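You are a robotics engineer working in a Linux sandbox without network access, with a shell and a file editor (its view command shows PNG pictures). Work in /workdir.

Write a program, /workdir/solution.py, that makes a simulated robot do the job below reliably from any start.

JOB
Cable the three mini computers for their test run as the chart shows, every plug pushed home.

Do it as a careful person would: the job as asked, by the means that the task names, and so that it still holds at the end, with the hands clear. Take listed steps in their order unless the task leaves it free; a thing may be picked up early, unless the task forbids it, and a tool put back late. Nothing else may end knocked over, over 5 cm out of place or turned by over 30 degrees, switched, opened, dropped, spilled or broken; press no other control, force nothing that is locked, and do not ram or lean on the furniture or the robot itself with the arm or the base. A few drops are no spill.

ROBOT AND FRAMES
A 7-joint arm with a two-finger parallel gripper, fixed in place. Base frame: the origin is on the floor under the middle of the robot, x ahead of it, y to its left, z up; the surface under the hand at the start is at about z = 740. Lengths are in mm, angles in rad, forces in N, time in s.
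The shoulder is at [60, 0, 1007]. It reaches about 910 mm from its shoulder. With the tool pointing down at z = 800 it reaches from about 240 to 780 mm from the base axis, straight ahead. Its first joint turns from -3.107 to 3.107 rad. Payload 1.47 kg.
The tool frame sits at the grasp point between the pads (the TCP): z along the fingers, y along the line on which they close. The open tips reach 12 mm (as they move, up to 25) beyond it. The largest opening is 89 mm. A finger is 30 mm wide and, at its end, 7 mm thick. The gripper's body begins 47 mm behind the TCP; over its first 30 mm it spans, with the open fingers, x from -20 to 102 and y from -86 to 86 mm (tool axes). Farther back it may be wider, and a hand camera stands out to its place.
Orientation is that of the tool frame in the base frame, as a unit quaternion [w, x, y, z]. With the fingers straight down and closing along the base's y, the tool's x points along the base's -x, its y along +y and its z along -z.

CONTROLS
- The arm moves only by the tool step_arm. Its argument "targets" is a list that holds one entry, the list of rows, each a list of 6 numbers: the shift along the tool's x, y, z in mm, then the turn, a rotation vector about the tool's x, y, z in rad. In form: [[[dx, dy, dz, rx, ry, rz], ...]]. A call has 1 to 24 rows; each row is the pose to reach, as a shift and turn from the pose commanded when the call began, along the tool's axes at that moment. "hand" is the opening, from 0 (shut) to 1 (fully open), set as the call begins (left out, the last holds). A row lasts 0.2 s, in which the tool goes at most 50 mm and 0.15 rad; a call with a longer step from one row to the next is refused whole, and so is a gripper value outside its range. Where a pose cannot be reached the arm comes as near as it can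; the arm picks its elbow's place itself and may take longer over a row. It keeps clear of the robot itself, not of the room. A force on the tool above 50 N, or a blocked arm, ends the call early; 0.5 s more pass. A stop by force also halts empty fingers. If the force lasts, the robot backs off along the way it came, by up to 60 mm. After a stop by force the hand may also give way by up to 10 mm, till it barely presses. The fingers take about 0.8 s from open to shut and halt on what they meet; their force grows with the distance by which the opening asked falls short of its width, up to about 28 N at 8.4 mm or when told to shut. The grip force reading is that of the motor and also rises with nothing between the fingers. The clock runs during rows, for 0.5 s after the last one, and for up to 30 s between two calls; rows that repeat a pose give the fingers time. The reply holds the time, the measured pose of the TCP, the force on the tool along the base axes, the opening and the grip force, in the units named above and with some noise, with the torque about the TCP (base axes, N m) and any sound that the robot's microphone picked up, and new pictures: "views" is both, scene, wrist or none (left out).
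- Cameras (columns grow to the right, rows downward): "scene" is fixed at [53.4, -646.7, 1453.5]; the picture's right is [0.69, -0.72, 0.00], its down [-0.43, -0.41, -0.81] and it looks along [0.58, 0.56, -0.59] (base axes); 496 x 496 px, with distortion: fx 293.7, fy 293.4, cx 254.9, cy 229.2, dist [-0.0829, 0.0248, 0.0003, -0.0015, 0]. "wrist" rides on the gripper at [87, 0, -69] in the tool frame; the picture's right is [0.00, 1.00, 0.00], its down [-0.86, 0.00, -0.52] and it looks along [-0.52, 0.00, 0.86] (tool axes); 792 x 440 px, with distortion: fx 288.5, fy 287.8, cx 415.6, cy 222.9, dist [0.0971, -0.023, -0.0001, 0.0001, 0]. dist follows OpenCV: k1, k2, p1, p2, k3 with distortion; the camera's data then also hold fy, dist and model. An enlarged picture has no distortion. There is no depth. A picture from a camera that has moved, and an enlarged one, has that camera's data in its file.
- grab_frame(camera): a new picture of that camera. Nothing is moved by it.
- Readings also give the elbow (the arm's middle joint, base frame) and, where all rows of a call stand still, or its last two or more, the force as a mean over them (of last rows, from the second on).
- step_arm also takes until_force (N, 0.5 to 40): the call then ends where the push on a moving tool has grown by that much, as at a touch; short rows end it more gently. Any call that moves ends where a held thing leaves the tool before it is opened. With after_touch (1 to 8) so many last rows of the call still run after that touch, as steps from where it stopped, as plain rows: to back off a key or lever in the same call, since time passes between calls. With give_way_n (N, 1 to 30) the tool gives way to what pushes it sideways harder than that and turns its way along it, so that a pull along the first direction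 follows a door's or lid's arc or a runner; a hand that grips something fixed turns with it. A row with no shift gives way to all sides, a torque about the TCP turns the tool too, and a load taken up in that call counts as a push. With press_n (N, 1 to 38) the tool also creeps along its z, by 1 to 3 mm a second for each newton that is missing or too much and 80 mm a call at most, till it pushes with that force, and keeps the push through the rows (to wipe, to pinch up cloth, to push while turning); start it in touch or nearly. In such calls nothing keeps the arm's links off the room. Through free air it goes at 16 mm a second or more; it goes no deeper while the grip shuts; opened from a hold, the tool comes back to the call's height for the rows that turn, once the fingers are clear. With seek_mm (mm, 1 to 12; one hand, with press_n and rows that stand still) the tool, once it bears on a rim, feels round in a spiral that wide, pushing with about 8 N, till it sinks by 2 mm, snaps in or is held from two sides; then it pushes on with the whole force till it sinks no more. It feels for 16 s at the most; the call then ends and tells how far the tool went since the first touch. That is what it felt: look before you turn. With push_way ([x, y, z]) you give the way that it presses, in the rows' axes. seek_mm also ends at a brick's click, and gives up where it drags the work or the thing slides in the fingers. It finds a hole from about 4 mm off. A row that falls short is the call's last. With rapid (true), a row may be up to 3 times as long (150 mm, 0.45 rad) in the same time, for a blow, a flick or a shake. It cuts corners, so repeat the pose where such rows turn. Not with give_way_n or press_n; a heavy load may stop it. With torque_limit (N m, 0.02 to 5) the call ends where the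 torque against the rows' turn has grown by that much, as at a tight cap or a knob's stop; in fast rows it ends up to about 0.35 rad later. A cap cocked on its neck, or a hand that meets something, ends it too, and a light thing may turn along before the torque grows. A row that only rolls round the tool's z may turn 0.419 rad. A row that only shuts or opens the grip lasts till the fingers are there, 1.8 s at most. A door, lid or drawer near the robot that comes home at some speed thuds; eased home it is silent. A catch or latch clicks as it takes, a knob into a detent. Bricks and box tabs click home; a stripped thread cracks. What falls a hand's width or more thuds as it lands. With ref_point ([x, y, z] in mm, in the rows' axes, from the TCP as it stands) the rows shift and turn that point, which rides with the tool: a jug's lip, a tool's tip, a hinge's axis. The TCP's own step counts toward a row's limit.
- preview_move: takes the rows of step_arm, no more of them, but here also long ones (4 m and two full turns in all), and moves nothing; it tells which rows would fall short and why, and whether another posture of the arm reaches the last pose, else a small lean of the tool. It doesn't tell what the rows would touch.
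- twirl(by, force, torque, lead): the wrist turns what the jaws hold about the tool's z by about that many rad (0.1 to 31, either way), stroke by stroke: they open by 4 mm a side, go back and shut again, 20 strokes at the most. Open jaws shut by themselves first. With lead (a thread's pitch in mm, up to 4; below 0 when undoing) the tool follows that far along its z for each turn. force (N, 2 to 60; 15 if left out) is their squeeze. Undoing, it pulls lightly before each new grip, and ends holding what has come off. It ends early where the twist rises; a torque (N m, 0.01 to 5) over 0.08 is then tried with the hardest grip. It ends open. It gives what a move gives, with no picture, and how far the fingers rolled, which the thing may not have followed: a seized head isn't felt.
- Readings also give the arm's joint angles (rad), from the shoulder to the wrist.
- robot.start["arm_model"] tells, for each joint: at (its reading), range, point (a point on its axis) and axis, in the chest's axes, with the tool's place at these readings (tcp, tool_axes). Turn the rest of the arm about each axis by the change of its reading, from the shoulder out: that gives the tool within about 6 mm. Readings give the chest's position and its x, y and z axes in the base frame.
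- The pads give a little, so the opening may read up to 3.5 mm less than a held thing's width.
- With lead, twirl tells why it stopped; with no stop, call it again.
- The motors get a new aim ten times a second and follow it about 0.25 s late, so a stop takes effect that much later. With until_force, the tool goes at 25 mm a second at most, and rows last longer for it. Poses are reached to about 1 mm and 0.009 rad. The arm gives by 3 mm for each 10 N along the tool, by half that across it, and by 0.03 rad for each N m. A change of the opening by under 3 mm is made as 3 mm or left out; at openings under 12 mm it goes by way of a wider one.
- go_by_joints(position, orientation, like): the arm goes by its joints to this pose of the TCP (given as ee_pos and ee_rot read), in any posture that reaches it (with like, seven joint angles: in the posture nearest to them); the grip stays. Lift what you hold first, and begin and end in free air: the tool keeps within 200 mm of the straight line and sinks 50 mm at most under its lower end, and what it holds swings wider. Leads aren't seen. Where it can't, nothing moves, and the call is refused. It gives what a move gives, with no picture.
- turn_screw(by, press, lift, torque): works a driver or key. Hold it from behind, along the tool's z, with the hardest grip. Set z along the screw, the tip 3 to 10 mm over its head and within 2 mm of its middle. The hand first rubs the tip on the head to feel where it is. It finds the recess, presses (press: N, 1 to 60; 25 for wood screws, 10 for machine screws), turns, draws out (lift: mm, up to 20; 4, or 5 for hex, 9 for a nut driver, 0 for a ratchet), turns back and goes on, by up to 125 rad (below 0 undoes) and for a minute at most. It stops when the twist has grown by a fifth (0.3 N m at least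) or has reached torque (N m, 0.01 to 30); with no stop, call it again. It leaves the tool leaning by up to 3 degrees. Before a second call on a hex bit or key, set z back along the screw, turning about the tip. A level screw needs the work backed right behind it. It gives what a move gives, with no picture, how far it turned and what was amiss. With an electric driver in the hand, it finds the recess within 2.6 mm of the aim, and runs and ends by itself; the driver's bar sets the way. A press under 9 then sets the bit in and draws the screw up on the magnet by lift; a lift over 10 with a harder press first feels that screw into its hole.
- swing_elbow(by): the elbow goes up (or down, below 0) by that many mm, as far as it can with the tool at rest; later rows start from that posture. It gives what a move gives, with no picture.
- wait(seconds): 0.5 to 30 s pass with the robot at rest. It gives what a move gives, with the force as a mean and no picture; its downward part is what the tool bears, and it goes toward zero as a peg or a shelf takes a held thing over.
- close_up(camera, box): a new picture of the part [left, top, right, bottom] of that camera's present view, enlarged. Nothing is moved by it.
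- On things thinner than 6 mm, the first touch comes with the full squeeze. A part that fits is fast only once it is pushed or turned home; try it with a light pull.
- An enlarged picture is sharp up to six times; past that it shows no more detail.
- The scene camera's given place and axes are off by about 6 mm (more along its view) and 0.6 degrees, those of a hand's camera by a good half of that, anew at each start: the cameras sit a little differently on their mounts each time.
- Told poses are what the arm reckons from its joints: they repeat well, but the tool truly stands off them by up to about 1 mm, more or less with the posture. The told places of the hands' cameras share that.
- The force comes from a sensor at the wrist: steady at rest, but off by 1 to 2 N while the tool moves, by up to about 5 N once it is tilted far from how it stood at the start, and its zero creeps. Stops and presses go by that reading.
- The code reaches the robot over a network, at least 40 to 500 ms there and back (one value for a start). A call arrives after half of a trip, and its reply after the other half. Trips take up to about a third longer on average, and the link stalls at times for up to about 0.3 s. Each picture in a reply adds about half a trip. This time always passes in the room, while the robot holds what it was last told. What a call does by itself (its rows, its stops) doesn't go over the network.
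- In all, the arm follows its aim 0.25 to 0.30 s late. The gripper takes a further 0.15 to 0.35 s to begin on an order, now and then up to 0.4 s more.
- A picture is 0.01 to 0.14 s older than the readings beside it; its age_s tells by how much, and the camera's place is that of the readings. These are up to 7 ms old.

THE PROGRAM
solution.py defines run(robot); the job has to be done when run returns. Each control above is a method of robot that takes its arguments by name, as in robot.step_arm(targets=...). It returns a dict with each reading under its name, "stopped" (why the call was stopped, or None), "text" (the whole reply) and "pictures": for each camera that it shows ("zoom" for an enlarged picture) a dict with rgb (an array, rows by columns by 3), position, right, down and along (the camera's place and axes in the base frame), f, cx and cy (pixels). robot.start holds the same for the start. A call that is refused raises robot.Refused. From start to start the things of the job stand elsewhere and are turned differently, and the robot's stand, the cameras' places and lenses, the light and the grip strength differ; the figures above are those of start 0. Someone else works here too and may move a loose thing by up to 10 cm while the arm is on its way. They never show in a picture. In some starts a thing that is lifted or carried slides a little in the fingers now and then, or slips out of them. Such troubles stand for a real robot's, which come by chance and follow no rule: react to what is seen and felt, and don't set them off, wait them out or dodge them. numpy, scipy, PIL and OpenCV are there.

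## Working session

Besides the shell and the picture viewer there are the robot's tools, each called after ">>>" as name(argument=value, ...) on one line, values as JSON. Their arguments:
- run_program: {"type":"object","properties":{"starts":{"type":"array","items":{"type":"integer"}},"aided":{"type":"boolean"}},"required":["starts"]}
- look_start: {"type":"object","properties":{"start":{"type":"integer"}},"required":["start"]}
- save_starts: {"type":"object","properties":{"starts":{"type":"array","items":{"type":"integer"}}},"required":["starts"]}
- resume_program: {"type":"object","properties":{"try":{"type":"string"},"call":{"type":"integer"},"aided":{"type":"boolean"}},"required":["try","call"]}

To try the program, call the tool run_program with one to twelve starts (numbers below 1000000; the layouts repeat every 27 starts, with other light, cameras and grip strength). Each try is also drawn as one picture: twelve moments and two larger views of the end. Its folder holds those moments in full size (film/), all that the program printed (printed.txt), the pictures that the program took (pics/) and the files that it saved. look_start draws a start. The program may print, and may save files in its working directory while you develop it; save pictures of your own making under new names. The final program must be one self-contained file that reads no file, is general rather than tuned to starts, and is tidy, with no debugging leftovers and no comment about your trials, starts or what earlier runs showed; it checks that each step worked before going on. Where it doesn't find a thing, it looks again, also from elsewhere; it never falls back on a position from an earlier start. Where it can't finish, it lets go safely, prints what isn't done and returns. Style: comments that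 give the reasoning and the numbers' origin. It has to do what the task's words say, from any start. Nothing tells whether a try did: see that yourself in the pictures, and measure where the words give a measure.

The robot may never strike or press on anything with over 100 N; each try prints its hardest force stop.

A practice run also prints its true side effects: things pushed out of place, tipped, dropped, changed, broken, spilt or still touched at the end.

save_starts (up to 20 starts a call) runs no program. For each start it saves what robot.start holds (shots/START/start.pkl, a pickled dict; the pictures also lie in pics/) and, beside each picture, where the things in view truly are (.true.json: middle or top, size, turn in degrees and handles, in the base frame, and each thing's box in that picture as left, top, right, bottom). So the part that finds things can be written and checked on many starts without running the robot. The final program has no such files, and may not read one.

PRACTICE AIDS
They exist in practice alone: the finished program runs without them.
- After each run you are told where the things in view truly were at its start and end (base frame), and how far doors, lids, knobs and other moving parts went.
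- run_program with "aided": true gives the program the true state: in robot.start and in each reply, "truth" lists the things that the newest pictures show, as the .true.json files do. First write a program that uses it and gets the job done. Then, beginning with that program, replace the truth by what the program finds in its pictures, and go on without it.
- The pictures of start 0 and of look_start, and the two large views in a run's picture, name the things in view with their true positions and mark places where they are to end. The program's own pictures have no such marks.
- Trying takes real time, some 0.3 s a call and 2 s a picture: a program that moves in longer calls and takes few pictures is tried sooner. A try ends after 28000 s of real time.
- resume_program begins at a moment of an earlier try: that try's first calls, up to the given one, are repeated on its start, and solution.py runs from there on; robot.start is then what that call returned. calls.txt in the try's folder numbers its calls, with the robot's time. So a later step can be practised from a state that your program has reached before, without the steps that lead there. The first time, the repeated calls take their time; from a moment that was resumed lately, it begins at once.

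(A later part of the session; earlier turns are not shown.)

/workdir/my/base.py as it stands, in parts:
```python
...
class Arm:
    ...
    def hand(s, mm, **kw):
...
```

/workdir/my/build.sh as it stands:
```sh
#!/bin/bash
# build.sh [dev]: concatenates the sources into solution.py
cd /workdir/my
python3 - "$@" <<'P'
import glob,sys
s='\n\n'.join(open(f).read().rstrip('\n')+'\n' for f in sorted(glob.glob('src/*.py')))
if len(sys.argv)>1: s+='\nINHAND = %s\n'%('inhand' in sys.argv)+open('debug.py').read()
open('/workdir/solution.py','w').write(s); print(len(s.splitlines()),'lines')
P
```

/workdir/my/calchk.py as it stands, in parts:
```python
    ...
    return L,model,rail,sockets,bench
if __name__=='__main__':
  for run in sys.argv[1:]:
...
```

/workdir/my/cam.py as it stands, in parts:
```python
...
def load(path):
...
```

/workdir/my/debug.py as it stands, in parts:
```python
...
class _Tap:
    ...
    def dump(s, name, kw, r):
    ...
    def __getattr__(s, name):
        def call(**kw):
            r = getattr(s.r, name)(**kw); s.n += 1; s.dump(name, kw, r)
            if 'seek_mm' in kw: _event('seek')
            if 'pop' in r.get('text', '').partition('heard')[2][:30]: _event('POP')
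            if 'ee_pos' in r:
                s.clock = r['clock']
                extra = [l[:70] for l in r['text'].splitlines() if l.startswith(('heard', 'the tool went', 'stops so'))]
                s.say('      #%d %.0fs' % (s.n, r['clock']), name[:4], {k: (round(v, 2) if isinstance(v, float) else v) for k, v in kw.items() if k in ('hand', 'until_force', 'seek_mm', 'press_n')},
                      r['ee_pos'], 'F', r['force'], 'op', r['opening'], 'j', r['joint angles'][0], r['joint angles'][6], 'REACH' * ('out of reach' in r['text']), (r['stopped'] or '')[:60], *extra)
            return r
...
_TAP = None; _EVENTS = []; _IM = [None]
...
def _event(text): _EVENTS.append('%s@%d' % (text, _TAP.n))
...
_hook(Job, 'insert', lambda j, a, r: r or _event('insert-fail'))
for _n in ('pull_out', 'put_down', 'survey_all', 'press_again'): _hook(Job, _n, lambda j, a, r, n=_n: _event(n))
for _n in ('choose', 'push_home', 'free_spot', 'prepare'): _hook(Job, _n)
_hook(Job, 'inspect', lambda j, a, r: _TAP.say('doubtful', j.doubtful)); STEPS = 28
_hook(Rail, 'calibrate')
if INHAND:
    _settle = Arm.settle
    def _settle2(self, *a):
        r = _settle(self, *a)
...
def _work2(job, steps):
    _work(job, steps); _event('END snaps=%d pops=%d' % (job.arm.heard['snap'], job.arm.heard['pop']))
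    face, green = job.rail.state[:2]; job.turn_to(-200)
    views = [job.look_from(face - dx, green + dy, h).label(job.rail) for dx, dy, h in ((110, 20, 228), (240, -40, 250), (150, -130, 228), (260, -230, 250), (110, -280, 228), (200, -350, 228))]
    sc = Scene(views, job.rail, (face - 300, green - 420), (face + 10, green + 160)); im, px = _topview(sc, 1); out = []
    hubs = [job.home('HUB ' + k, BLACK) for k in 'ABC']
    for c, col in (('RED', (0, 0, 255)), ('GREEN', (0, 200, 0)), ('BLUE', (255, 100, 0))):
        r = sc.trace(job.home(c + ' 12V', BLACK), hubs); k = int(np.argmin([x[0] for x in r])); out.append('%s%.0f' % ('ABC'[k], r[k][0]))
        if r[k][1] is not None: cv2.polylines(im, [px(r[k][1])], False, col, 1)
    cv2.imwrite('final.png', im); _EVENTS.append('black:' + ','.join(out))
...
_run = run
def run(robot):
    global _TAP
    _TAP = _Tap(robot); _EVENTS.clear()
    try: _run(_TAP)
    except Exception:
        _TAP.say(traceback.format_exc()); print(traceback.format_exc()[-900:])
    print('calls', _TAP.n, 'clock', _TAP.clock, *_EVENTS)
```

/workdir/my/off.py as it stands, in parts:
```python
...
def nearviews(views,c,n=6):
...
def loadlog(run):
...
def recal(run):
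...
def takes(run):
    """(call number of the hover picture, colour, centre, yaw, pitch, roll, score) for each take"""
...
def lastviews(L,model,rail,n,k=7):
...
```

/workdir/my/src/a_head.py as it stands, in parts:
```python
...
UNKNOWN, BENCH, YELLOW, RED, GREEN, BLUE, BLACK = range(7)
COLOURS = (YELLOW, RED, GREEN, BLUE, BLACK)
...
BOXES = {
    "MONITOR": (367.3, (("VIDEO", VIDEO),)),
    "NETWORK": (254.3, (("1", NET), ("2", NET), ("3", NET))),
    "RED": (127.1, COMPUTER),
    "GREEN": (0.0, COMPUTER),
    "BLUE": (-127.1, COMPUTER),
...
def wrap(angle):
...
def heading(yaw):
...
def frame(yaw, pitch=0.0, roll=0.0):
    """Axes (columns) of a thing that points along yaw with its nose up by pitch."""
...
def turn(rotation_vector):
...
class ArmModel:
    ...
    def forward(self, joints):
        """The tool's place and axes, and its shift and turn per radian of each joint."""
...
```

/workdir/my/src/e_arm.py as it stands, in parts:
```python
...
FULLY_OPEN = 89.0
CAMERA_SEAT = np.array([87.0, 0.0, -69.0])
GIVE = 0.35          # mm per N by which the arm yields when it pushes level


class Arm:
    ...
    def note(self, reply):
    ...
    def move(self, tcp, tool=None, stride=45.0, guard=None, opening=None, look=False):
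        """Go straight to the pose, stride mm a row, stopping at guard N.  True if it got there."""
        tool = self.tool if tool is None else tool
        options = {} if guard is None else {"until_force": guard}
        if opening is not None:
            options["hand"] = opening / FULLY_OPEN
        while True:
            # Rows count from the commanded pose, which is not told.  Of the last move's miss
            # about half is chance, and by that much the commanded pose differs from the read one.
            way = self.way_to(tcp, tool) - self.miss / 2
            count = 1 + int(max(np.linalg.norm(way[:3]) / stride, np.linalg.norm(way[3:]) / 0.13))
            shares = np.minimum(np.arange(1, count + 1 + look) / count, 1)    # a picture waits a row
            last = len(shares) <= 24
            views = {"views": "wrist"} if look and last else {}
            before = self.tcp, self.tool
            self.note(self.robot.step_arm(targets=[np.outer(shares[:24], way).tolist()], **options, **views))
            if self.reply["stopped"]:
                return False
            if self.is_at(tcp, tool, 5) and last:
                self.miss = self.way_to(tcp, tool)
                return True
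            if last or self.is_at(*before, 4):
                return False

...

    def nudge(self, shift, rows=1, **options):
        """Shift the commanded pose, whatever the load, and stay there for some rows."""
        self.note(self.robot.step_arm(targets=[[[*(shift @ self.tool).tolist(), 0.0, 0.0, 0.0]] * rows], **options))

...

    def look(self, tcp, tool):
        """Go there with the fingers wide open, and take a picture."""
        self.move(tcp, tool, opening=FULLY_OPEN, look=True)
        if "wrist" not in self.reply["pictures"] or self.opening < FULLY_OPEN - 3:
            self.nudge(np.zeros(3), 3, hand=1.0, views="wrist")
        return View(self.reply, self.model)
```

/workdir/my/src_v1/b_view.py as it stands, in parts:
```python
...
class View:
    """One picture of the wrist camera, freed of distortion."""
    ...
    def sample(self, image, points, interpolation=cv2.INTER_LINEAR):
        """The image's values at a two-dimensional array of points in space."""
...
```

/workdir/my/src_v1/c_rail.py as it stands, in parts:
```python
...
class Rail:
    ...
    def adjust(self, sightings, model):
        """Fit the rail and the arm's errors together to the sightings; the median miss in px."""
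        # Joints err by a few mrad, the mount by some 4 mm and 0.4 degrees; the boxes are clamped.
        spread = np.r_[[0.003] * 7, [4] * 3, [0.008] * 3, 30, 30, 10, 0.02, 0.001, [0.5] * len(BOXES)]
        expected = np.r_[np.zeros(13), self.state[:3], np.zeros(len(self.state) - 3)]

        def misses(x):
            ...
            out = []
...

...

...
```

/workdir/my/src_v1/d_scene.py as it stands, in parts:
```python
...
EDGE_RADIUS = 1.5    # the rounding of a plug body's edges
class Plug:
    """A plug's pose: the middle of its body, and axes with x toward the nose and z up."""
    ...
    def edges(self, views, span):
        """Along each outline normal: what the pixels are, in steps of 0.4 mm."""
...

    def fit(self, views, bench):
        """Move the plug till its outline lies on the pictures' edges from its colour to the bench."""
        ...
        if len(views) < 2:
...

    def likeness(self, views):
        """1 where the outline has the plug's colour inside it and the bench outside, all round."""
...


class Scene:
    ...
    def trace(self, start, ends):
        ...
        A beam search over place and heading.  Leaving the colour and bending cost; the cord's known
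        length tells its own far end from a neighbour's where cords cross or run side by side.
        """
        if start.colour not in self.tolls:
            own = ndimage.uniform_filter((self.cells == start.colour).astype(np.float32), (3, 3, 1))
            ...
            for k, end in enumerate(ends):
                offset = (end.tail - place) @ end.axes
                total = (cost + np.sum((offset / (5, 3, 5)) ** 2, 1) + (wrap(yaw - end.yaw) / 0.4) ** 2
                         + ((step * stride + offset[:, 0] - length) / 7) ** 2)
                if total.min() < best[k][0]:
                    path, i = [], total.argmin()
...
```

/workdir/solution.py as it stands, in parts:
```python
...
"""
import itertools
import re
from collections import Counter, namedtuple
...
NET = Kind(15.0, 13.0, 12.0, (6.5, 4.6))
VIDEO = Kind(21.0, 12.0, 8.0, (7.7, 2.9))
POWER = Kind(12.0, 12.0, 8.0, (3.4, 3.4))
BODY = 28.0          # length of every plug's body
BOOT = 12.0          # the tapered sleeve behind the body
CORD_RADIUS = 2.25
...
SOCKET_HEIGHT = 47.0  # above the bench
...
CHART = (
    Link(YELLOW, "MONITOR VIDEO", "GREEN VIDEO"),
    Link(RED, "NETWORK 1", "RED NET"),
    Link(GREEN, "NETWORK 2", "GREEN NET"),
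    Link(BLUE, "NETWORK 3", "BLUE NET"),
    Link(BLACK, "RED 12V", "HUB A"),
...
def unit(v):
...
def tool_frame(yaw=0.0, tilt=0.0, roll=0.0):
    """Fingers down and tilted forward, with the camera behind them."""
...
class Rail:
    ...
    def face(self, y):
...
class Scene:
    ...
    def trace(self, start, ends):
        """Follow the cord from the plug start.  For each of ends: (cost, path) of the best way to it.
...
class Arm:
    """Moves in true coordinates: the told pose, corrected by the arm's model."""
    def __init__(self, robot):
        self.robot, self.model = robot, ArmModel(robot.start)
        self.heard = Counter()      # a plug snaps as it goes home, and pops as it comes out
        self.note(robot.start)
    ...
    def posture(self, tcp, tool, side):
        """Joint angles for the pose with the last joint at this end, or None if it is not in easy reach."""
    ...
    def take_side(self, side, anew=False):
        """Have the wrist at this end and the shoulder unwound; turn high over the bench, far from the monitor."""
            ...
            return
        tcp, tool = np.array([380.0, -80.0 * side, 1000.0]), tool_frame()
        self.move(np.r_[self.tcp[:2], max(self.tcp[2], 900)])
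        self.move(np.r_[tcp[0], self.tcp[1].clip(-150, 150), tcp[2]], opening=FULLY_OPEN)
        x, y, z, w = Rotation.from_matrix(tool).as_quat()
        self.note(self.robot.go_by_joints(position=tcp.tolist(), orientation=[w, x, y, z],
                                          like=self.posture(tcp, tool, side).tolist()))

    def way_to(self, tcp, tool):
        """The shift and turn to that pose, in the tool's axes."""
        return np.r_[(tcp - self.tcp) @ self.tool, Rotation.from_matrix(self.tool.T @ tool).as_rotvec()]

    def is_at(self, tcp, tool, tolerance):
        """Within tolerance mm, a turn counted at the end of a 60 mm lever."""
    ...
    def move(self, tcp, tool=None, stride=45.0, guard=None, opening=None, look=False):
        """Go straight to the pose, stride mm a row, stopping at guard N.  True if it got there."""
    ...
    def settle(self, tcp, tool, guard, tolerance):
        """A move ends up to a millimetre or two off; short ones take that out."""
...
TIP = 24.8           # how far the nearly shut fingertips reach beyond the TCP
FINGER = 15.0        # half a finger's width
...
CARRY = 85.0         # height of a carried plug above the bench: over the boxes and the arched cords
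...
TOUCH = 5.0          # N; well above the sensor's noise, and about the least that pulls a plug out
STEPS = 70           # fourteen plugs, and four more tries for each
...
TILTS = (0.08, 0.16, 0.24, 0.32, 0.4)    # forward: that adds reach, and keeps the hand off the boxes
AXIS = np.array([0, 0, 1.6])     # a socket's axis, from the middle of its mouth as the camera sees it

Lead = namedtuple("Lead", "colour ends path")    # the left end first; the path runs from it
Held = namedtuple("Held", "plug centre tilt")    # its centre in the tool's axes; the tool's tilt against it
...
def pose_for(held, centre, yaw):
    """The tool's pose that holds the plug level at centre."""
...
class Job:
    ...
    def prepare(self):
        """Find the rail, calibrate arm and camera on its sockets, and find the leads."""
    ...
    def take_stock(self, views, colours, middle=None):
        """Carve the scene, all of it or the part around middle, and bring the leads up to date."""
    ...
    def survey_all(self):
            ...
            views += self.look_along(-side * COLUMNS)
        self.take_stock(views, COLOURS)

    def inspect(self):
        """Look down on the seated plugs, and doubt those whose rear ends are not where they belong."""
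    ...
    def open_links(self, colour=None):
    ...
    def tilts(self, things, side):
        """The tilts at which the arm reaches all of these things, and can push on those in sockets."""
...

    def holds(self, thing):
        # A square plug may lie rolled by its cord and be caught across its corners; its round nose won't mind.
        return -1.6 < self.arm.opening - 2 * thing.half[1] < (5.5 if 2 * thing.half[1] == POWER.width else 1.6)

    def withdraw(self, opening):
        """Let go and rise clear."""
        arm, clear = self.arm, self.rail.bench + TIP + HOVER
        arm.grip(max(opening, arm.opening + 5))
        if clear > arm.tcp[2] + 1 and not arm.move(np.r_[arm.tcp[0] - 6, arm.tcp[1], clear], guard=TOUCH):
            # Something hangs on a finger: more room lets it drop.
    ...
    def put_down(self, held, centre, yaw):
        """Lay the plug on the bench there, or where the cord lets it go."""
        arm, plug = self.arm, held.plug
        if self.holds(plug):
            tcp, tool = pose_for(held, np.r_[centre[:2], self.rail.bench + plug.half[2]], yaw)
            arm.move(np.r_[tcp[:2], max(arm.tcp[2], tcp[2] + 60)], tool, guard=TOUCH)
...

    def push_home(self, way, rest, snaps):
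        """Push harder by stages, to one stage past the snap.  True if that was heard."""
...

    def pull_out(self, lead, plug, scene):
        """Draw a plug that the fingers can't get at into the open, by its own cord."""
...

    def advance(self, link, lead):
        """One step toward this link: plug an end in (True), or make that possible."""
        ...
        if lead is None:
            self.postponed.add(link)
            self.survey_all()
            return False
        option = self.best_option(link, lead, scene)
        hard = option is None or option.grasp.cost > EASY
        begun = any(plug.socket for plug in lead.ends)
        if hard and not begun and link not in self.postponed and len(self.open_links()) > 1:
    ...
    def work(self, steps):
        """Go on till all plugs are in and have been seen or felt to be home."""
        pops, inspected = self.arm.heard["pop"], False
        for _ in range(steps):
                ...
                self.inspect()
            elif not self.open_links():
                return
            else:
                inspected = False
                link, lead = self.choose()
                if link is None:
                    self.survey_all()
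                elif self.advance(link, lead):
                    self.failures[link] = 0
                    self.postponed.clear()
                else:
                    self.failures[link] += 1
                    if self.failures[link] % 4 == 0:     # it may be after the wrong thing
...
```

View /workdir/my/a.png

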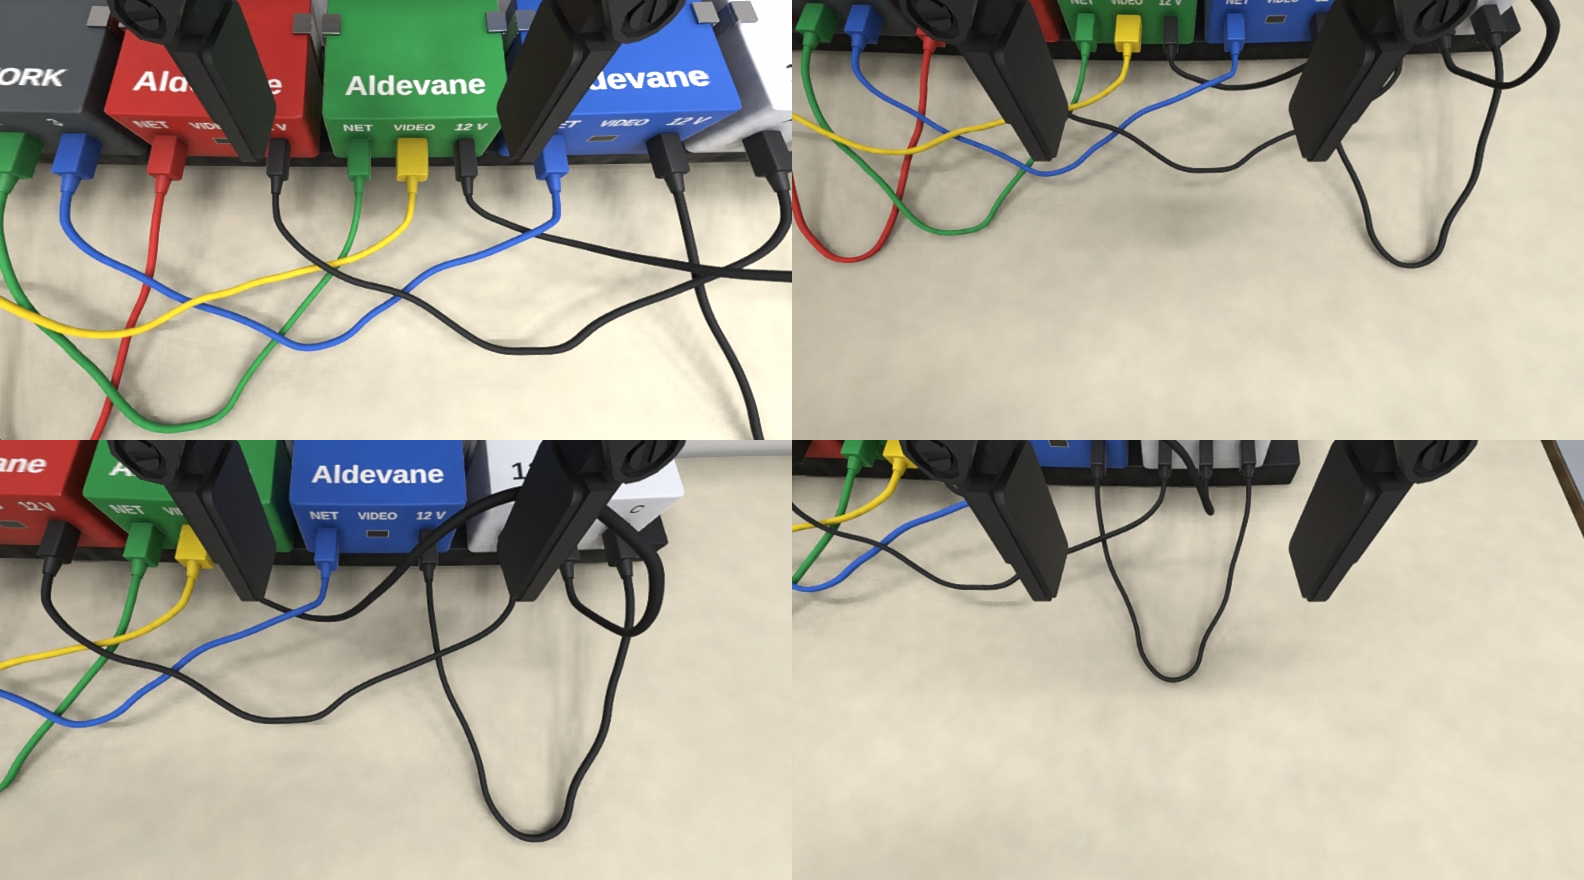

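```bash
cd /workdir/my; cp -r src src_v2; cat > fitdata.py <<'E'
# cache small label crops around each taken plug
from off import *
import copy
out=[]
for d in sorted(glob.glob('/workdir/runs/01[01]_*')):
    run=os.path.basename(d); L,model,rail=recal(run)
    for n,col,c,yaw,p,r,s in takes(run):
        V=lastviews(L,model,rail,n)
        for v in V: v.rgb=None; v.inside=None; v.labels=cv2.imencode('.png',v.labels)[1]
        out.append((run,n,col,c,yaw,p,r,s,rail.bench,[v.__dict__ for v in V]))
pickle.dump(out,open('fitdata.pkl','wb')); print(len(out))
E
time python3 fitdata.py
cat > t9.py <<'E'
from off import *
def align(self, views, bench, flat):
    bulge=0.0
    for span in (6.0, 6.0, 4.8, 4.0, 3.2, 2.8, 2.8):
        points, normals, labels, steps = self.edges(views, span)
        own, bare = labels == self.colour, labels == BENCH
        edge = own[:, :-3] & own[:, 1:-2] & bare[:, 2:-1] & bare[:, 3:]
        offsets = np.where(edge, steps[1:-2] + 0.2, np.inf) - bulge
        offset = offsets[np.arange(len(points)), abs(offsets).argmin(1)]
        seen = np.isfinite(offset)
        if seen.sum() < 15: return 9,0
        offset = offset[seen]
        rows = np.c_[normals, np.cross(points - self.centre, normals), np.ones(len(points))][seen]
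        weight = 1 / np.sqrt(1 + (offset / (0.15 * span)) ** 2)
        lowest = self.centre[2] - abs(self.axes[2]) @ (self.half - EDGE_RADIUS) - EDGE_RADIUS - bench
        level = heading(self.yaw); firm=1000 if flat else 8; low=100 if flat else 3*(lowest<0)
        prior = np.array([np.r_[0, 0, 0, firm * level,0], np.r_[0, 0, 0, firm * np.cross(level, (0, 0, 1)),0], np.r_[0, 0, low, 0, 0, 0,0],np.r_[np.zeros(6),1.5]])
        wanted = -firm * wrap(4 * self.roll) / 4, -firm * self.pitch, -low * lowest,-1.5*bulge
        damping = np.diag([0.5] * 3 + [5.0] * 3+[0.5])
        step = np.linalg.lstsq(np.r_[rows * weight[:, None], prior, damping], np.r_[offset * weight, wanted, np.zeros(7)], rcond=None)[0]
        self.centre = self.centre + step[:3]; self.axes = turn(step[3:6]) @ self.axes; bulge+=step[6]
    return np.minimum(abs(offset),2).mean(),bulge
def getviews(Vd):
    V=[]
    for d in Vd:
        v=View.__new__(View); v.__dict__.update(d); v.labels=cv2.imdecode(d['labels'],0); V.append(v)
    return V
if __name__=='__main__':
  R=[]
  for run,n,col,c,yaw,p,r,s,bench,Vd in pickle.load(open('fitdata.pkl','rb')):
    V=nearviews(getviews(Vd),c); a=Plug(col,c,frame(yaw,p,r)); b=Plug(col,c,frame(yaw,0,0))
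    ma,ba=align(a,V,bench,False); mb,bb=align(b,V,bench,True); h=a.centre[2]-bench-a.half[2]
    R.append((col,h,np.degrees(a.pitch),np.degrees(a.roll),ma,mb,ba,bb))
    if p or mb>ma+0.07 or abs(h)>1.6: print(run[4:],n,col,'old p%.0f r%.0f'%(np.degrees(p),np.degrees(r)),'free h%.1f p%.0f r%.0f m%.2f b%.2f l%.2f'%(h,np.degrees(a.pitch),np.degrees(a.roll),ma,ba,a.likeness(V)),'| flat m%.2f b%.2f l%.2f'%(mb,bb,b.likeness(V)),'dxy',(b.centre-c)[:2].round(1))
  R=np.array(R)
  for col in COLOURS: print(col,np.median(R[R[:,0]==col,1:],0),R[R[:,0]==col,1:].std(0))
E
python3 t9.py
```

```text
144
start28 268 2 old p6 r-8 free h1.9 p5 r-7 m0.57 b0.44 l0.83 | flat m0.49 b0.65 l0.80 dxy [1.3 0.2]
start29 135 5 old p10 r1 free h1.8 p10 r1 m0.77 b-0.13 l0.58 | flat m0.74 b-0.10 l0.79 dxy [ 0.5 -0. ]
start29 219 2 old p6 r-9 free h1.8 p5 r-5 m0.64 b0.31 l0.83 | flat m0.60 b0.48 l0.82 dxy [ 1.4 -0.2]
start29 343 6 old p-8 r3 free h1.8 p-7 r3 m0.50 b-0.27 l0.69 | flat m0.78 b-0.20 l0.45 dxy [0.9 0.3]
start33 197 2 old p8 r-11 free h2.2 p7 r-5 m0.65 b0.48 l0.88 | flat m0.56 b0.62 l0.83 dxy [1.7 0.1]
start33 225 2 old p9 r-6 free h2.5 p9 r-4 m0.70 b0.76 l0.78 | flat m0.66 b0.72 l0.74 dxy [1.5 0.1]
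start33 268 2 old p-21 r-6 free h9.7 p-22 r-6 m0.67 b0.10 l0.78 | flat m0.73 b0.64 l-0.07 dxy [ 1.8 -0.6]
start33 345 2 old p-16 r-9 free h7.7 p-16 r-9 m0.47 b-0.01 l0.88 | flat m1.04 b0.03 l0.07 dxy [2.4 0.5]
start33 378 6 old p13 r-0 free h2.6 p13 r-2 m0.87 b-0.02 l0.50 | flat m0.79 b-0.21 l0.83 dxy [0.6 0.3]
start33 493 6 old p0 r-4 free h0.9 p-3 r-3 m0.42 b-0.17 l0.77 | flat m0.53 b-0.14 l0.78 dxy [0.3 0.1]
start36 364 2 old p4 r-8 free h2.0 p6 r-8 m0.63 b0.25 l0.83 | flat m0.57 b0.52 l0.89 dxy [ 0.7 -0.1]
2 [ 0.39  1.09 -0.53  0.51  0.5   0.34  0.43] [2.43 6.81 3.64 0.07 0.13 0.16 0.17]
3 [ 0.22  0.99 -2.41  0.43  0.42  0.01  0.03] [0.25 1.79 1.12 0.05 0.05 0.08 0.07]
4 [ 0.01  0.13 -1.57  0.43  0.44 -0.06 -0.04] [0.29 0.98 1.56 0.07 0.06 0.1  0.09]
5 [ 0.31  2.07 -1.49  0.42  0.44 -0.06 -0.03] [0.47 2.32 2.18 0.09 0.08 0.1  0.09]
6 [ 0.23  1.57  0.04  0.45  0.45 -0.07 -0.05] [0.47 2.67 1.92 0.09 0.09 0.08 0.08]
real	2m46.664s
user	2m37.500s
sys	0m4.189s
```

```bash
cd /workdir/my; cat > t.py <<'E'
from off import *
import re
L=loadlog('011_start29'); print(L[141][2]['text'][:700]); print([k for k in L[141][2]]); 
msgs=Counter()
for run in ('011_start29','011_start33','011_start28'):
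    L=loadlog(run)
    for i,(n,kw,r) in enumerate(L):
        if r.get('stopped'): 
            msgs[re.sub(r'\d+','#',r['stopped'])[:200]]+=1
            if 'until_force' in kw and run!='011_start29': print(run,i,kw['until_force'],'rows',len(kw['targets'][0]),np.round(kw['targets'][0][0][:3],1),'F',r['force'])
for m in msgs.items(): print(m)
E
python3 t.py
```

```text
clock: 313.4
ee_pos: [594.6, -183.5, 809.9]
ee_rot: [0.035, 0.0, 0.999, 0.001]
force: [-3.5, 0.4, 1.2]
torque: [0.07, 0.07, 0.01]
opening: 14.8
finger_force: 28.4
joint angles: [-0.206, 0.476, -0.141, 1.902, 0.138, 0.707, 2.709]
elbow: [234.9, -43.9, 1244.0]
joints allow a turn about the tool's z of: [0.873, -6.283]
chest position: [-0.1, 0.1, 1007.0]
chest axes: [[1.0, 0.0, 0.0001], [0.0, 1.0, 0.0], [-0.0001, 0.0, 1.0]]
['stopped', 'text', 'clock', 'ee_pos', 'ee_rot', 'force', 'torque', 'opening', 'finger_force', 'joint angles', 'elbow', "joints allow a turn about the tool's z of", 'chest position', 'chest axes', 'pictures']
011_start33 246 4 rows 2 [13.8 -0.2 33.1] F [0.4, -0.8, 1.2]
011_start33 247 4 rows 7 [1.1 0.  2.5] F [0.5, -0.4, 0.6]
011_start33 396 6 rows 13 [ 2.  -0.  -0.1] F [0.1, -0.2, -0.4]
011_start33 415 5.0 rows 1 [  4.    0.1 -42.5] F [-1.0, -0.6, 0.9]
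011_start33 544 4 rows 6 [0.  0.1 2.5] F [2.0, -0.8, 1.5]
011_start33 547 5.0 rows 1 [-7.5 35.4  0.3] F [2.8, -1.4, 0.5]
011_start28 271 5.0 rows 1 [ 7.3  0.1 37.9] F [-5.4, -0.4, 1.1]
011_start28 272 5.0 rows 9 [ 5.8 41.2 -4.3] F [-1.9, -0.6, 0.9]
011_start28 273 4 rows 1 [13.4  0.1 31.7] F [-1.7, -0.5, -0.4]
011_start28 274 4 rows 15 [1.1 0.  2.6] F [-1.4, -0.3, -0.8]
('stopped in row #: it sank and bears again, or is held from two sides; the commanded pose is now the measured one', 5)
("stopped in row #: the force on the tool changed by as much as was asked; the commanded pose now lies on the row's line, as far along as the tool got", 13)
('stopped in row #: the force on the tool passed its limit at # N (the readings are from after the stop); the commanded pose is now the measured one', 1)
```

```bash
cd /workdir/my; python3 - <<'E'
import re
def sub(f,a,b,n=1):
    s=open(f).read(); assert s.count(a)>=1,(f,a); assert n!=1 or s.count(a)==1,(f,a,s.count(a)); open(f,'w').write(s.replace(a,b))
def between(f,a,b,new):
    s=open(f).read(); i=s.index(a); j=s.index(b,i) if b else len(s); open(f,'w').write(s[:i]+new+s[j:])
E='src/e_arm.py'
sub(E,"GIVE = 0.35          # mm per N by which the arm yields when it pushes level\n",
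"""JOINT_GIVE = 1.13e-6     # rad per N mm by which each joint yields to a load
WRIST_GIVE = np.array([0.18, 0.18, 0.36])    # and the mm per N that come on top, in the tool's axes
""")
sub(E,"""            shares = np.minimum(np.arange(1, count + 1 + look) / count, 1)    # a picture waits a row
""","""            # A picture is older than the readings, so it waits three rows for the arm to be still.
            shares = np.minimum(np.arange(1, count + 1 + 3 * look) / count, 1)
""")
between(E,"    def nudge(","    def look(",'''    def stay(self, rows, **options):
        self.note(self.robot.step_arm(targets=[[[0.0] * 6] * rows], **options))

    def push(self, force, rest):
        """Shift the aim so that the hand bears with this force on what holds it; rest is the reading without one.

        The arm is stiffest along the line from its shoulder.  Just aiming deeper would
        push up to 30 degrees askew, and jam a plug.
        """
        lever = self.model.forward(self.joints)[2][:3]
        give = JOINT_GIVE * lever @ lever.T + self.tool * WRIST_GIVE @ self.tool.T
        shift = give @ (force - rest + self.force) @ self.tool
        count = 1 + int(np.linalg.norm(shift) / 2.5)
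        shares = np.minimum(np.arange(1, count + 2) / count, 1)
        self.note(self.robot.step_arm(targets=[np.outer(shares, np.r_[shift, 0, 0, 0]).tolist()]))

    def ease(self, rest):
        """Take the load off the hand."""
        for _ in range(3):
            if np.linalg.norm(self.force - rest) > 3:
                self.push(np.zeros(3), rest)

    def grip(self, opening):
        self.stay(1, hand=opening / FULLY_OPEN)

''')
sub(E,'self.nudge(np.zeros(3), 3, hand=1.0, views="wrist")','self.stay(3, hand=1.0, views="wrist")')
R='src/c_rail.py'
sub(R,"""        # Joints err by a few mrad, the mount by some 4 mm and 0.4 degrees; the boxes are clamped.
        spread = np.r_[[0.003] * 7, [4] * 3, [0.008] * 3, 30, 30, 10, 0.02, 0.001, [0.5] * len(BOXES)]""",
"""        # Joints err by a few mrad, the mount by some 4 mm and 0.4 degrees; the boxes are clamped, and level.
        spread = np.r_[[0.003] * 7, [4] * 3, [0.008] * 3, 30, 30, 10, 0.02, 0.0002, [0.3] * len(BOXES)]""")
D='src/d_scene.py'
between(D,"    def fit(self, views, bench):","    def likeness(",'''    def align(self, views, bench, flat):
        """Move the plug till its outline lies on the pictures' edges from its colour to the bench."""
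        for span in (6.0, 6.0, 4.8, 4.0, 3.2, 2.8, 2.8):
            points, normals, labels, steps = self.edges(views, span)
            own, bare = labels == self.colour, labels == BENCH
            edge = own[:, :-3] & own[:, 1:-2] & bare[:, 2:-1] & bare[:, 3:]
            offsets = np.where(edge, steps[1:-2] + 0.2, np.inf)
            offset = offsets[np.arange(len(points)), abs(offsets).argmin(1)]
            seen = np.isfinite(offset)
            if seen.sum() < 15:
                return self
            offset = offset[seen]
            rows = np.c_[normals, np.cross(points - self.centre, normals)][seen]
            weight = 1 / np.sqrt(1 + (offset / (0.15 * span)) ** 2)
            # Either it must lie flat on the bench, or it merely tends to be level and above it.
            lowest = self.centre[2] - abs(self.axes[2]) @ (self.half - EDGE_RADIUS) - EDGE_RADIUS - bench
            level = heading(self.yaw)
            firmness = np.array((1000, 1000, 100) if flat else (8, 8, 3 * (lowest < 0)))
            prior = np.array([np.r_[0, 0, 0, level], np.r_[0, 0, 0, np.cross(level, (0, 0, 1))], np.eye(6)[2]])
            wanted = -firmness * (wrap(4 * self.roll) / 4, self.pitch, lowest)
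            damping = np.diag([0.5] * 3 + [5.0] * 3)
            step = np.linalg.lstsq(np.r_[rows * weight[:, None], prior * firmness[:, None], damping],
                                   np.r_[offset * weight, wanted, np.zeros(6)], rcond=None)[0]
            self.centre = self.centre + step[:3]
            self.axes = turn(step[3:]) @ self.axes
        self.score = self.likeness(views)
        return self

    def fit(self, views, bench):
        """Find its pose nearby.  Shadows can mimic ten degrees of pitch, so lying flat has the benefit of the doubt."""
        views = sorted((v for v in views if v.sample(v.labels, self.centre[None, None], cv2.INTER_NEAREST)),
                       key=lambda v: np.linalg.norm(v.position - self.centre))[:6]
        if len(views) > 1:
            self.align(views, bench, False)
            flat = Plug(self.colour, np.r_[self.centre[:2], bench + self.half[2]], frame(self.yaw))
            if flat.align(views, bench, True).score > max(self.score - 0.12, 0):
                self.centre, self.axes, self.score = flat.centre, flat.axes, max(flat.score, self.score)
        return self

''')
sub(D,"""        length tells its own far end from a neighbour's where cords cross or run side by side.
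""","""        length tells its own far end from a neighbour's where cords cross or run side by side.
        An end of None stands for wherever the cord is last seen.
""")
sub(D,"""                offset = (end.tail - place) @ end.axes
                total = (cost + np.sum((offset / (5, 3, 5)) ** 2, 1) + (wrap(yaw - end.yaw) / 0.4) ** 2
                         + ((step * stride + offset[:, 0] - length) / 7) ** 2)
""","""                total = cost - 0.2 * step      # a little less than a step over unseen ground costs
                if end is not None:
                    offset = (end.tail - place) @ end.axes
                    total = (cost + np.sum((offset / (5, 3, 5)) ** 2, 1) + (wrap(yaw - end.yaw) / 0.4) ** 2
                             + ((step * stride + offset[:, 0] - length) / 7) ** 2)
""")
E
cat > t9.py <<'E'
from off import *
def getviews(Vd):
    V=[]
    for d in Vd:
        v=View.__new__(View); v.__dict__.update(d); v.labels=cv2.imdecode(d['labels'],0); V.append(v)
    return V
for run,n,col,c,yaw,p,r,s,bench,Vd in pickle.load(open('fitdata.pkl','rb')):
    a=Plug(col,c,frame(yaw,p,r)).fit(getviews(Vd),bench); h=a.centre[2]-bench-a.half[2]
    if p or abs(h)>0.2: print(run[4:],n,col,'old p%.0f r%.0f'%(np.degrees(p),np.degrees(r)),'new h%.1f p%.0f r%.0f s%.2f'%(h,np.degrees(a.pitch),np.degrees(a.roll),a.score),'dxy',(a.centre-c)[:2].round(1))
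E
python3 t9.py
```

```text
start28 268 2 old p6 r-8 new h0.0 p0 r-0 s0.80 dxy [ 1.4 -0.1]
start29 135 5 old p10 r1 new h0.0 p0 r-0 s0.76 dxy [ 0.4 -0.1]
start29 219 2 old p6 r-9 new h0.0 p0 r-0 s0.82 dxy [ 1.3 -0.2]
start29 343 6 old p-8 r3 new h1.9 p-8 r4 s0.70 dxy [0.1 0.1]
start33 197 2 old p8 r-11 new h0.0 p0 r0 s0.83 dxy [ 1.7 -0. ]
start33 225 2 old p9 r-6 new h0.0 p0 r-0 s0.75 dxy [1.5 0.1]
start33 268 2 old p-21 r-6 new h9.7 p-22 r-7 s0.78 dxy [-0. -0.]
start33 345 2 old p-16 r-9 new h7.7 p-16 r-9 s0.88 dxy [-0.1 -0.1]
start33 378 6 old p13 r-0 new h-0.0 p0 r0 s0.84 dxy [0.5 0.4]
start36 364 2 old p4 r-8 new h0.0 p0 r-0 s0.88 dxy [ 0.8 -0.4]
```

```bash
cd /workdir/my; cat > ed.py <<'E'
def sub(f,a,b,n=1):
    s=open(f).read(); assert s.count(a)>=1,(f,a); assert n!=1 or s.count(a)==1,(f,a,s.count(a)); open(f,'w').write(s.replace(a,b))
def between(f,a,b,new):
    s=open(f).read(); i=s.index(a); j=s.index(b,i) if b else len(s); open(f,'w').write(s[:i]+new+s[j:])
A,B,R,D,E,F,G=['/workdir/my/src/%s.py'%n for n in 'a_head b_view c_rail d_scene e_arm f_grasp g_job'.split()]
E
python3 - <<'E'
from ed import *
sub(E,"self.heard = Counter()      # a plug","self.heard = set()      # a plug")
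between(E,"        tcp, tool = np.array([380.0, -80.0 * side, 1000.0]), tool_frame()","    def way_to(",'''        self.move(np.r_[self.tcp[:2], max(self.tcp[2], 900)])
        tool = tool_frame()
        x, y, z, w = Rotation.from_matrix(tool).as_quat()
        for reach, height, width in ((380, 1000, 150), (430, 1060, 0)):
            tcp = np.array([reach, -80.0 * side, height])
            self.move(np.r_[reach, self.tcp[1].clip(-width, width), height], opening=FULLY_OPEN)
            with contextlib.suppress(self.robot.Refused):
                return self.note(self.robot.go_by_joints(position=tcp.tolist(), orientation=[w, x, y, z],
                                                         like=self.posture(tcp, tool, side).tolist()))

''')
sub(A,"import itertools\n","import contextlib\nimport itertools\n")
sub(G,"AXIS = np.array([0, 0, 1.6])","AXIS = np.array([0, 0, 1.2])")
sub(G,"""        self.take_stock(views, COLOURS)

    def inspect""","""        return self.take_stock(views, COLOURS)[0]

    def inspect""")
between(G,"    def holds(self, thing):","    def withdraw(",'''    def holds(self, thing):
        """Is it between the fingers in any way: on its side, by its boot or across its corners?"""
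        return 0.55 < self.arm.opening / (2 * thing.half[1]) < 1.35

    def holds_squarely(self, plug):
        # The round nose of a power plug does not mind how it is rolled.
        return -1.6 < self.arm.opening - plug.kind.width < (4.2 if plug.kind is POWER else 1.6)

''')
between(G,"    def push_home(","    def pull_out(",'''    def feed(self, way, rest, limit):
        """Push on, each time 9 N harder than the plug resists, up to the limit.  True once it has snapped home."""
        arm = self.arm
        for _ in range(14):
            force = (rest - arm.force) @ way
            if "snap" in arm.heard or force > limit - 3 or arm.opening < 3:
                break
            arm.push(way * min(force + 9, limit), rest)
        return "snap" in arm.heard

    def push_home(self, way, rest):
        """The snap comes a millimetre before the plug is flush, so one more push follows it."""
        arm = self.arm
        if self.feed(way, rest, 41):       # plugs take up to about 35 N
            arm.push(way * np.clip((rest - arm.force) @ way + 8, 20, 36), rest)
        return "snap" in arm.heard

    def is_caught(self, rest):
        """Is the nose in a socket?  Then the hand cannot step aside."""
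        arm = self.arm
        aside = arm.tool[:, 1] * 7
        arm.push(aside, rest)
        caught = (rest - arm.force) @ unit(aside) > 3.5
        arm.ease(rest)
        return caught

    def enter(self, mouth, tool, way, rest):
        """Bring the nose into the socket; mouth is the TCP's place when it meets the face."""
        arm = self.arm
        arm.move(mouth + way * 8, tool, stride=1.5, guard=3.5)
        touch = (arm.tcp - mouth) @ way
        # A nose that has found its socket slides on under a light push; on the rim it stands.
        if self.feed(way, rest, 16) or (arm.tcp - mouth) @ way > max(touch, 0) + 3 or self.is_caught(rest):
            return True
        arm.move(mouth + way * (touch - 1.5), tool, stride=2)
        arm.stay(9, press_n=12, push_way=(way @ arm.tool).tolist(), seek_mm=7)
        return "snap" in arm.heard or self.is_caught(rest)

    def insert(self, held, name):
        """Carry the plug to the socket and push it in.  False: it is still in the hand, or lost."""
        arm, home = self.arm, self.home(name, held.plug.colour)
        tcp, tool = pose_for(held, home.centre + AXIS, home.yaw)
        way = home.axes[:, 0]
        mouth = tcp - way * home.kind.nose
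        front = mouth - way * 10      # room for a plug that has slid forward in the fingers
        above = front + (0, 0, CARRY - SOCKET_HEIGHT)
        if not (self.holds_squarely(home) and arm.move(above, tool, guard=TOUCH) and self.holds_squarely(home)):
            return False
        if arm.move(front, tool, guard=TOUCH) and arm.settle(front, tool, TOUCH, 0.7) and self.holds_squarely(home):
            rest = arm.force
            arm.heard.discard("snap")
            inside = self.enter(mouth, tool, way, rest)
            snapped = inside and self.push_home(way, rest)
            arm.ease(rest)
            if (snapped or (inside and self.is_caught(rest))
                    or not arm.move(arm.tcp - way * ((arm.tcp - front) @ way), stride=2, guard=6)):
                self.plugged[name] = home
                if not snapped:       # it is in the socket, but the grip could not take it home
                    self.doubtful.add(name)
                return True
        arm.move(above, guard=TOUCH)
        return False

    def press_again(self, name):
        """Push a seated plug from behind, with the fingers astride its boot.  How far they get tells if it is home."""
        arm, plug = self.arm, self.plugged[name]
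        side = max((arm.side, -arm.side), key=lambda side: len(self.tilts([plug], side)))
        tilt = min(self.tilts([plug], side), default=TILTS[-1])
        way, tool = plug.axes[:, 0], tool_frame(plug.yaw, tilt)
        # The fingertips' front corners meet the body's rear face a little under its axis.
        flush = plug.centre + AXIS - (0, 0, 3) - way * BODY / 2 - tool @ (-FINGER, 0, TIP)
        behind = flush - way * (plug.kind.nose + 3)
        arm.take_side(side, anew=True)
        arm.move(behind + (0, 0, 50), tool, opening=28)
        if arm.move(behind, tool, stride=10, guard=TOUCH) and arm.settle(behind, tool, TOUCH, 0.7):
            arm.grip(9)       # the boot is 8.5 mm thick, the narrowest body 12
            rest = arm.force
            arm.heard.discard("snap")
            met = not arm.move(flush + way * 5, tool, stride=1.5, guard=3.5)
            seated = met and (self.push_home(way, rest) or abs((arm.tcp - flush) @ way) < 3)
            arm.ease(rest)
            if not seated:
                self.unplug(name, Held(plug, (plug.centre - flush) @ tool, tilt))
                return
        self.withdraw(20)

    def unplug(self, name, held):
        """A plug that won't go home is drawn out by its boot and laid down, to start afresh."""
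        arm, plug = self.arm, held.plug
        link = next(link for link in CHART if name in link)
        if link not in self.open_links():
            ends = self.plugged[link.left], self.plugged[link.right]
            self.leads.append(Lead(link.colour, ends, np.array([end.tail for end in ends])))
        del self.plugged[name]
        plug.socket = None
        self.failures[link] += 1
        arm.grip(0)
        arm.move(arm.tcp - plug.axes[:, 0] * 25, stride=3, guard=25)
        self.put_down(held, plug.centre - plug.axes[:, 0] * 70, plug.yaw)

''')
sub(G,"""        if self.holds(plug):
            tcp, tool = pose_for(held, np.r_[centre[:2]""","""        if arm.opening > CORD_RADIUS:
            tcp, tool = pose_for(held, np.r_[centre[:2]""")
sub(G,'''    def advance(self, link, lead):''','''    def recover(self, link, scene):
        """A plug that is nowhere to be seen is still on its cord: follow that from the seated end, and pull."""
        for seated in [self.plugged[name] for name in link[1:] if name in self.plugged]:
            path = scene.trace(seated, [None])[0][1]
            along = path[-1] - path[max(len(path) - 4, 0)]
            lost = Plug(link.colour, path[-1] + unit(along) * (BODY / 2 + BOOT), frame(np.arctan2(along[1], along[0])))
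            self.pull_out(Lead(link.colour, (seated, lost), path), lost, scene)

    def advance(self, link, lead):''')
sub(G,"""            self.postponed.add(link)
            self.survey_all()
            return False
""","""            self.postponed.add(link)
            scene = self.survey_all()
            if failures % 2:
                self.recover(link, scene)
            return False
""")
between(G,"        pops, inspected = self.arm.heard","            elif not self.open_links():",'''        inspected = False
        for _ in range(steps):
            if self.doubtful:
                self.press_again(self.doubtful.pop())
            elif "pop" in self.arm.heard or not (self.open_links() or inspected):
                self.arm.heard.discard("pop")
                self.inspect()
                inspected = True
''')
between(G,"def run(robot):",None,'''def run(robot):
    job = Job(robot)
    try:
        if job.prepare():
            job.work(STEPS)
    except robot.Refused as refusal:
        print(f"Stopped, because a move was refused: {refusal}")
        job.arm.grip(min(job.arm.opening + 10, FULLY_OPEN))
    job.arm.move(np.r_[job.arm.tcp[:2], 950])
    job.arm.move(np.array([380.0, job.arm.tcp[1] / 2, 1000.0]))
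    for link in job.open_links():
        print(f"Not done: {link.left} to {link.right}")
    for name in job.doubtful:
        print(f"Not sure to be home: the plug in {name}")
''')
X='debug.py'
sub(X,"            if 'pop' in r.get","            s.snaps = getattr(s, '__dict__').get('snaps', 0) + ('snap' in r.get('text', '').partition('heard')[2][:30])\n            if 'pop' in r.get")
sub(X,"_event('END snaps=%d pops=%d' % (job.arm.heard['snap'], job.arm.heard['pop']))","_event('END snaps=%d' % _TAP.snaps)")
sub(X,"('pull_out', 'put_down', 'survey_all', 'press_again')","('pull_out', 'put_down', 'survey_all', 'press_again', 'unplug', 'recover')")
sub(X,"('choose', 'push_home', 'free_spot', 'prepare')","('choose', 'push_home', 'free_spot', 'prepare', 'enter', 'is_caught')")
sub(X,"    _settle = Arm.settle\n","""    _inspect = Job.inspect
    def _inspect2(job):
        first = not hasattr(job, 'once'); job.once = True; _inspect(job)
        if first and not job.open_links(): job.doubtful |= {'MONITOR VIDEO', 'HUB C', 'RED NET', 'GREEN 12V'}
    Job.inspect = _inspect2
    _settle = Arm.settle
""")
sub(X,"STEPS = 28","STEPS = 32")
E
./build.sh dev inhand; python3 -c "
import ast;ast.parse(open('/workdir/solution.py').read())"; grep -n "GIVE\|nudge\|\.press(" src/*.py
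```

```text
1599 lines
src/e_arm.py:5:JOINT_GIVE = 1.13e-6     # rad per N mm by which each joint yields to a load
src/e_arm.py:6:WRIST_GIVE = np.array([0.18, 0.18, 0.36])    # and the mm per N that come on top, in the tool's axes
src/e_arm.py:104:        give = JOINT_GIVE * lever @ lever.T + self.tool * WRIST_GIVE @ self.tool.T
src/g_job.py:264:            return self.arm.posture(tcp + thing.axes[:, 0] * 45 * GIVE * bool(thing.socket), tool, side) is not None
```

```bash
cd /workdir/my; python3 - <<'E'
from ed import *
sub(G,"""            return self.arm.posture(tcp + thing.axes[:, 0] * 45 * GIVE * bool(thing.socket), tool, side) is not None""",
"""            aim = tcp + thing.axes[:, 0] * 16 * bool(thing.socket)      # 40 N take an aim that much deeper
            return self.arm.posture(aim, tool, side) is not None""")
E
./build.sh dev inhand
```

```text
1600 lines
```

>>> run_program(starts=[33,28])

```text
start 33: the program ran to its end; ended at 2538 s after 1078 calls; force stops 0; side effects: none; picture: runs/012_start33/film.png
truly, at the start (base frame, mm): yellow video lead middle [433.0, 404.0, 743.0]; yellow video plug middle [562.0, 398.0, 746.0], turned -102.0 degrees; yellow video plug middle [553.0, 357.0, 746.0], turned -102.0 degrees; red network lead middle [360.0, 262.0, 743.0]; red network plug middle [481.0, 263.0, 746.0], turned -100.0 degrees; red network plug middle [474.0, 221.0, 746.0], turned -100.0 degrees; green network lead middle [430.0, 145.0, 743.0]; green network plug middle [551.0, 151.0, 746.0], turned -97.0 degrees; green network plug middle [546.0, 110.0, 746.0], turned -97.0 degrees; blue network lead middle [382.0, 26.0, 743.0]; blue network plug middle [495.0, 70.0, 746.0], turned -79.0 degrees; blue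 network plug middle [503.0, 29.0, 746.0], turned -79.0 degrees; black power lead middle [384.0, -70.0, 743.0]; black power plug middle [510.0, -49.0, 746.0], turned -84.0 degrees; black power plug middle [493.0, -95.0, 746.0], turned -87.0 degrees; black power lead middle [364.0, -128.0, 744.0]
truly, at the end (base frame, mm): yellow video lead middle [540.0, 193.0, 780.0]; yellow video plug middle [615.0, 375.0, 788.0], turned -90.0 degrees; yellow video plug middle [615.0, 9.0, 788.0], turned -92.0 degrees; red network lead middle [504.0, 235.0, 764.0]; red network plug middle [617.0, 298.0, 788.0], turned -89.0 degrees; red network plug middle [617.0, 171.0, 788.0], turned -90.0 degrees; green network lead middle [514.0, 153.0, 766.0]; green network plug middle [617.0, 262.0, 788.0], turned -89.0 degrees; green network plug middle [617.0, 44.0, 788.0], turned -91.0 degrees; blue network lead middle [536.0, 72.0, 774.0]; blue network plug middle [617.0, 226.0, 788.0], turned -89.0 degrees; blue network plug middle [617.0, -82.0, 788.0], turned -91.0 degrees; black power lead middle [535.0, -56.0, 778.0]; black power plug middle [615.0, 99.0, 788.0], turned -89.0 degrees; black power plug middle [615.0, -213.0, 788.0], turned -91.0 degrees; black power lead middle [514.0, -137.0, 771.0]
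Not done: GREEN 12V to HUB B
calls 1078 clock 2538.2 take-fail@427 pick-fail@427 press_again@486 press_again@505 press_again@523 press_again@541 put_down@570 unplug@570 press_again@570 survey_all@603 take-fail@612 pull_out@612 recover@612 survey_all@648 survey_all@684 pull_out@694 recover@694 survey_all@712 survey_all@745 survey_all@781 pull_out@791 recover@791 survey_all@827 survey_all@863 pull_out@873 recover@873 survey_all@891 survey_all@924 survey_all@960 pull_out@970 recover@970 survey_all@1006 survey_all@1042 pull_out@1052 recover@1052 survey_all@1070 END snaps=14@1070 black:A6,B5,C5

start 28: the program ran to its end; ended at 2513 s after 1045 calls; force stops 0; side effects: none; picture: runs/012_start28/film.png
truly, at the start (base frame, mm): yellow video lead middle [421.0, 409.0, 743.0]; yellow video plug middle [541.0, 455.0, 746.0], turned -78.0 degrees; yellow video plug middle [550.0, 414.0, 746.0], turned -78.0 degrees; red network lead middle [460.0, 283.0, 743.0]; red network plug middle [581.0, 276.0, 746.0], turned -103.0 degrees; red network plug middle [571.0, 235.0, 746.0], turned -103.0 degrees; green network lead middle [348.0, 158.0, 744.0]; green network plug middle [465.0, 185.0, 746.0], turned -89.0 degrees; green network plug middle [469.0, 146.0, 747.0], turned -86.0 degrees; blue network lead middle [408.0, 126.0, 744.0]; blue network plug middle [523.0, 87.0, 746.0], turned -119.0 degrees; blue network plug middle [500.0, 51.0, 746.0], turned -117.0 degrees; black power lead middle [424.0, -3.0, 743.0]; black power plug middle [544.0, -6.0, 746.0], turned -102.0 degrees; black power plug middle [535.0, -47.0, 746.0], turned -102.0 degrees; black power lead middle [429.0, -134.0, 743.0]
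truly, at the end (base frame, mm): yellow video lead middle [539.0, 242.0, 780.0]; yellow video plug middle [615.0, 425.0, 788.0], turned -89.0 degrees; yellow video plug middle [615.0, 59.0, 788.0], turned -93.0 degrees; red network lead middle [504.0, 283.0, 764.0]; red network plug middle [617.0, 348.0, 788.0], turned -89.0 degrees; red network plug middle [616.0, 220.0, 788.0], turned -88.0 degrees; green network lead middle [514.0, 203.0, 766.0]; green network plug middle [617.0, 312.0, 788.0], turned -89.0 degrees; green network plug middle [617.0, 94.0, 788.0], turned -91.0 degrees; blue network lead middle [540.0, 124.0, 778.0]; blue network plug middle [617.0, 276.0, 788.0], turned -89.0 degrees; blue network plug middle [617.0, -33.0, 788.0], turned -91.0 degrees; black power lead middle [555.0, -108.0, 809.0]; black power plug middle [615.0, 22.0, 787.0], turned -90.0 degrees; black power plug middle [614.0, -200.0, 787.0], turned -89.0 degrees; black power lead middle [538.0, -6.0, 783.0]
Not done: NETWORK 1 to RED NET
Not done: GREEN 12V to HUB B
Not done: BLUE 12V to HUB C
calls 1045 clock 2512.6 pull_out@422 pull_out@438 pull_out@454 put_down@526 unplug@526 press_again@526 press_again@547 put_down@577 unplug@577 press_again@577 put_down@601 unplug@601 press_again@601 survey_all@634 take-fail@645 pull_out@645 recover@645 survey_all@681 pull_out@681 recover@681 survey_all@714 pull_out@724 recover@724 survey_all@760 survey_all@796 survey_all@832 survey_all@865 take-fail@873 pull_out@873 recover@873 survey_all@891 survey_all@924 pull_out@924 recover@924 survey_all@939 survey_all@975 take-fail@983 pull_out@983 recover@983 survey_all@1001 survey_all@1037 END snaps=14@1037 black:A5,C174,C5
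```

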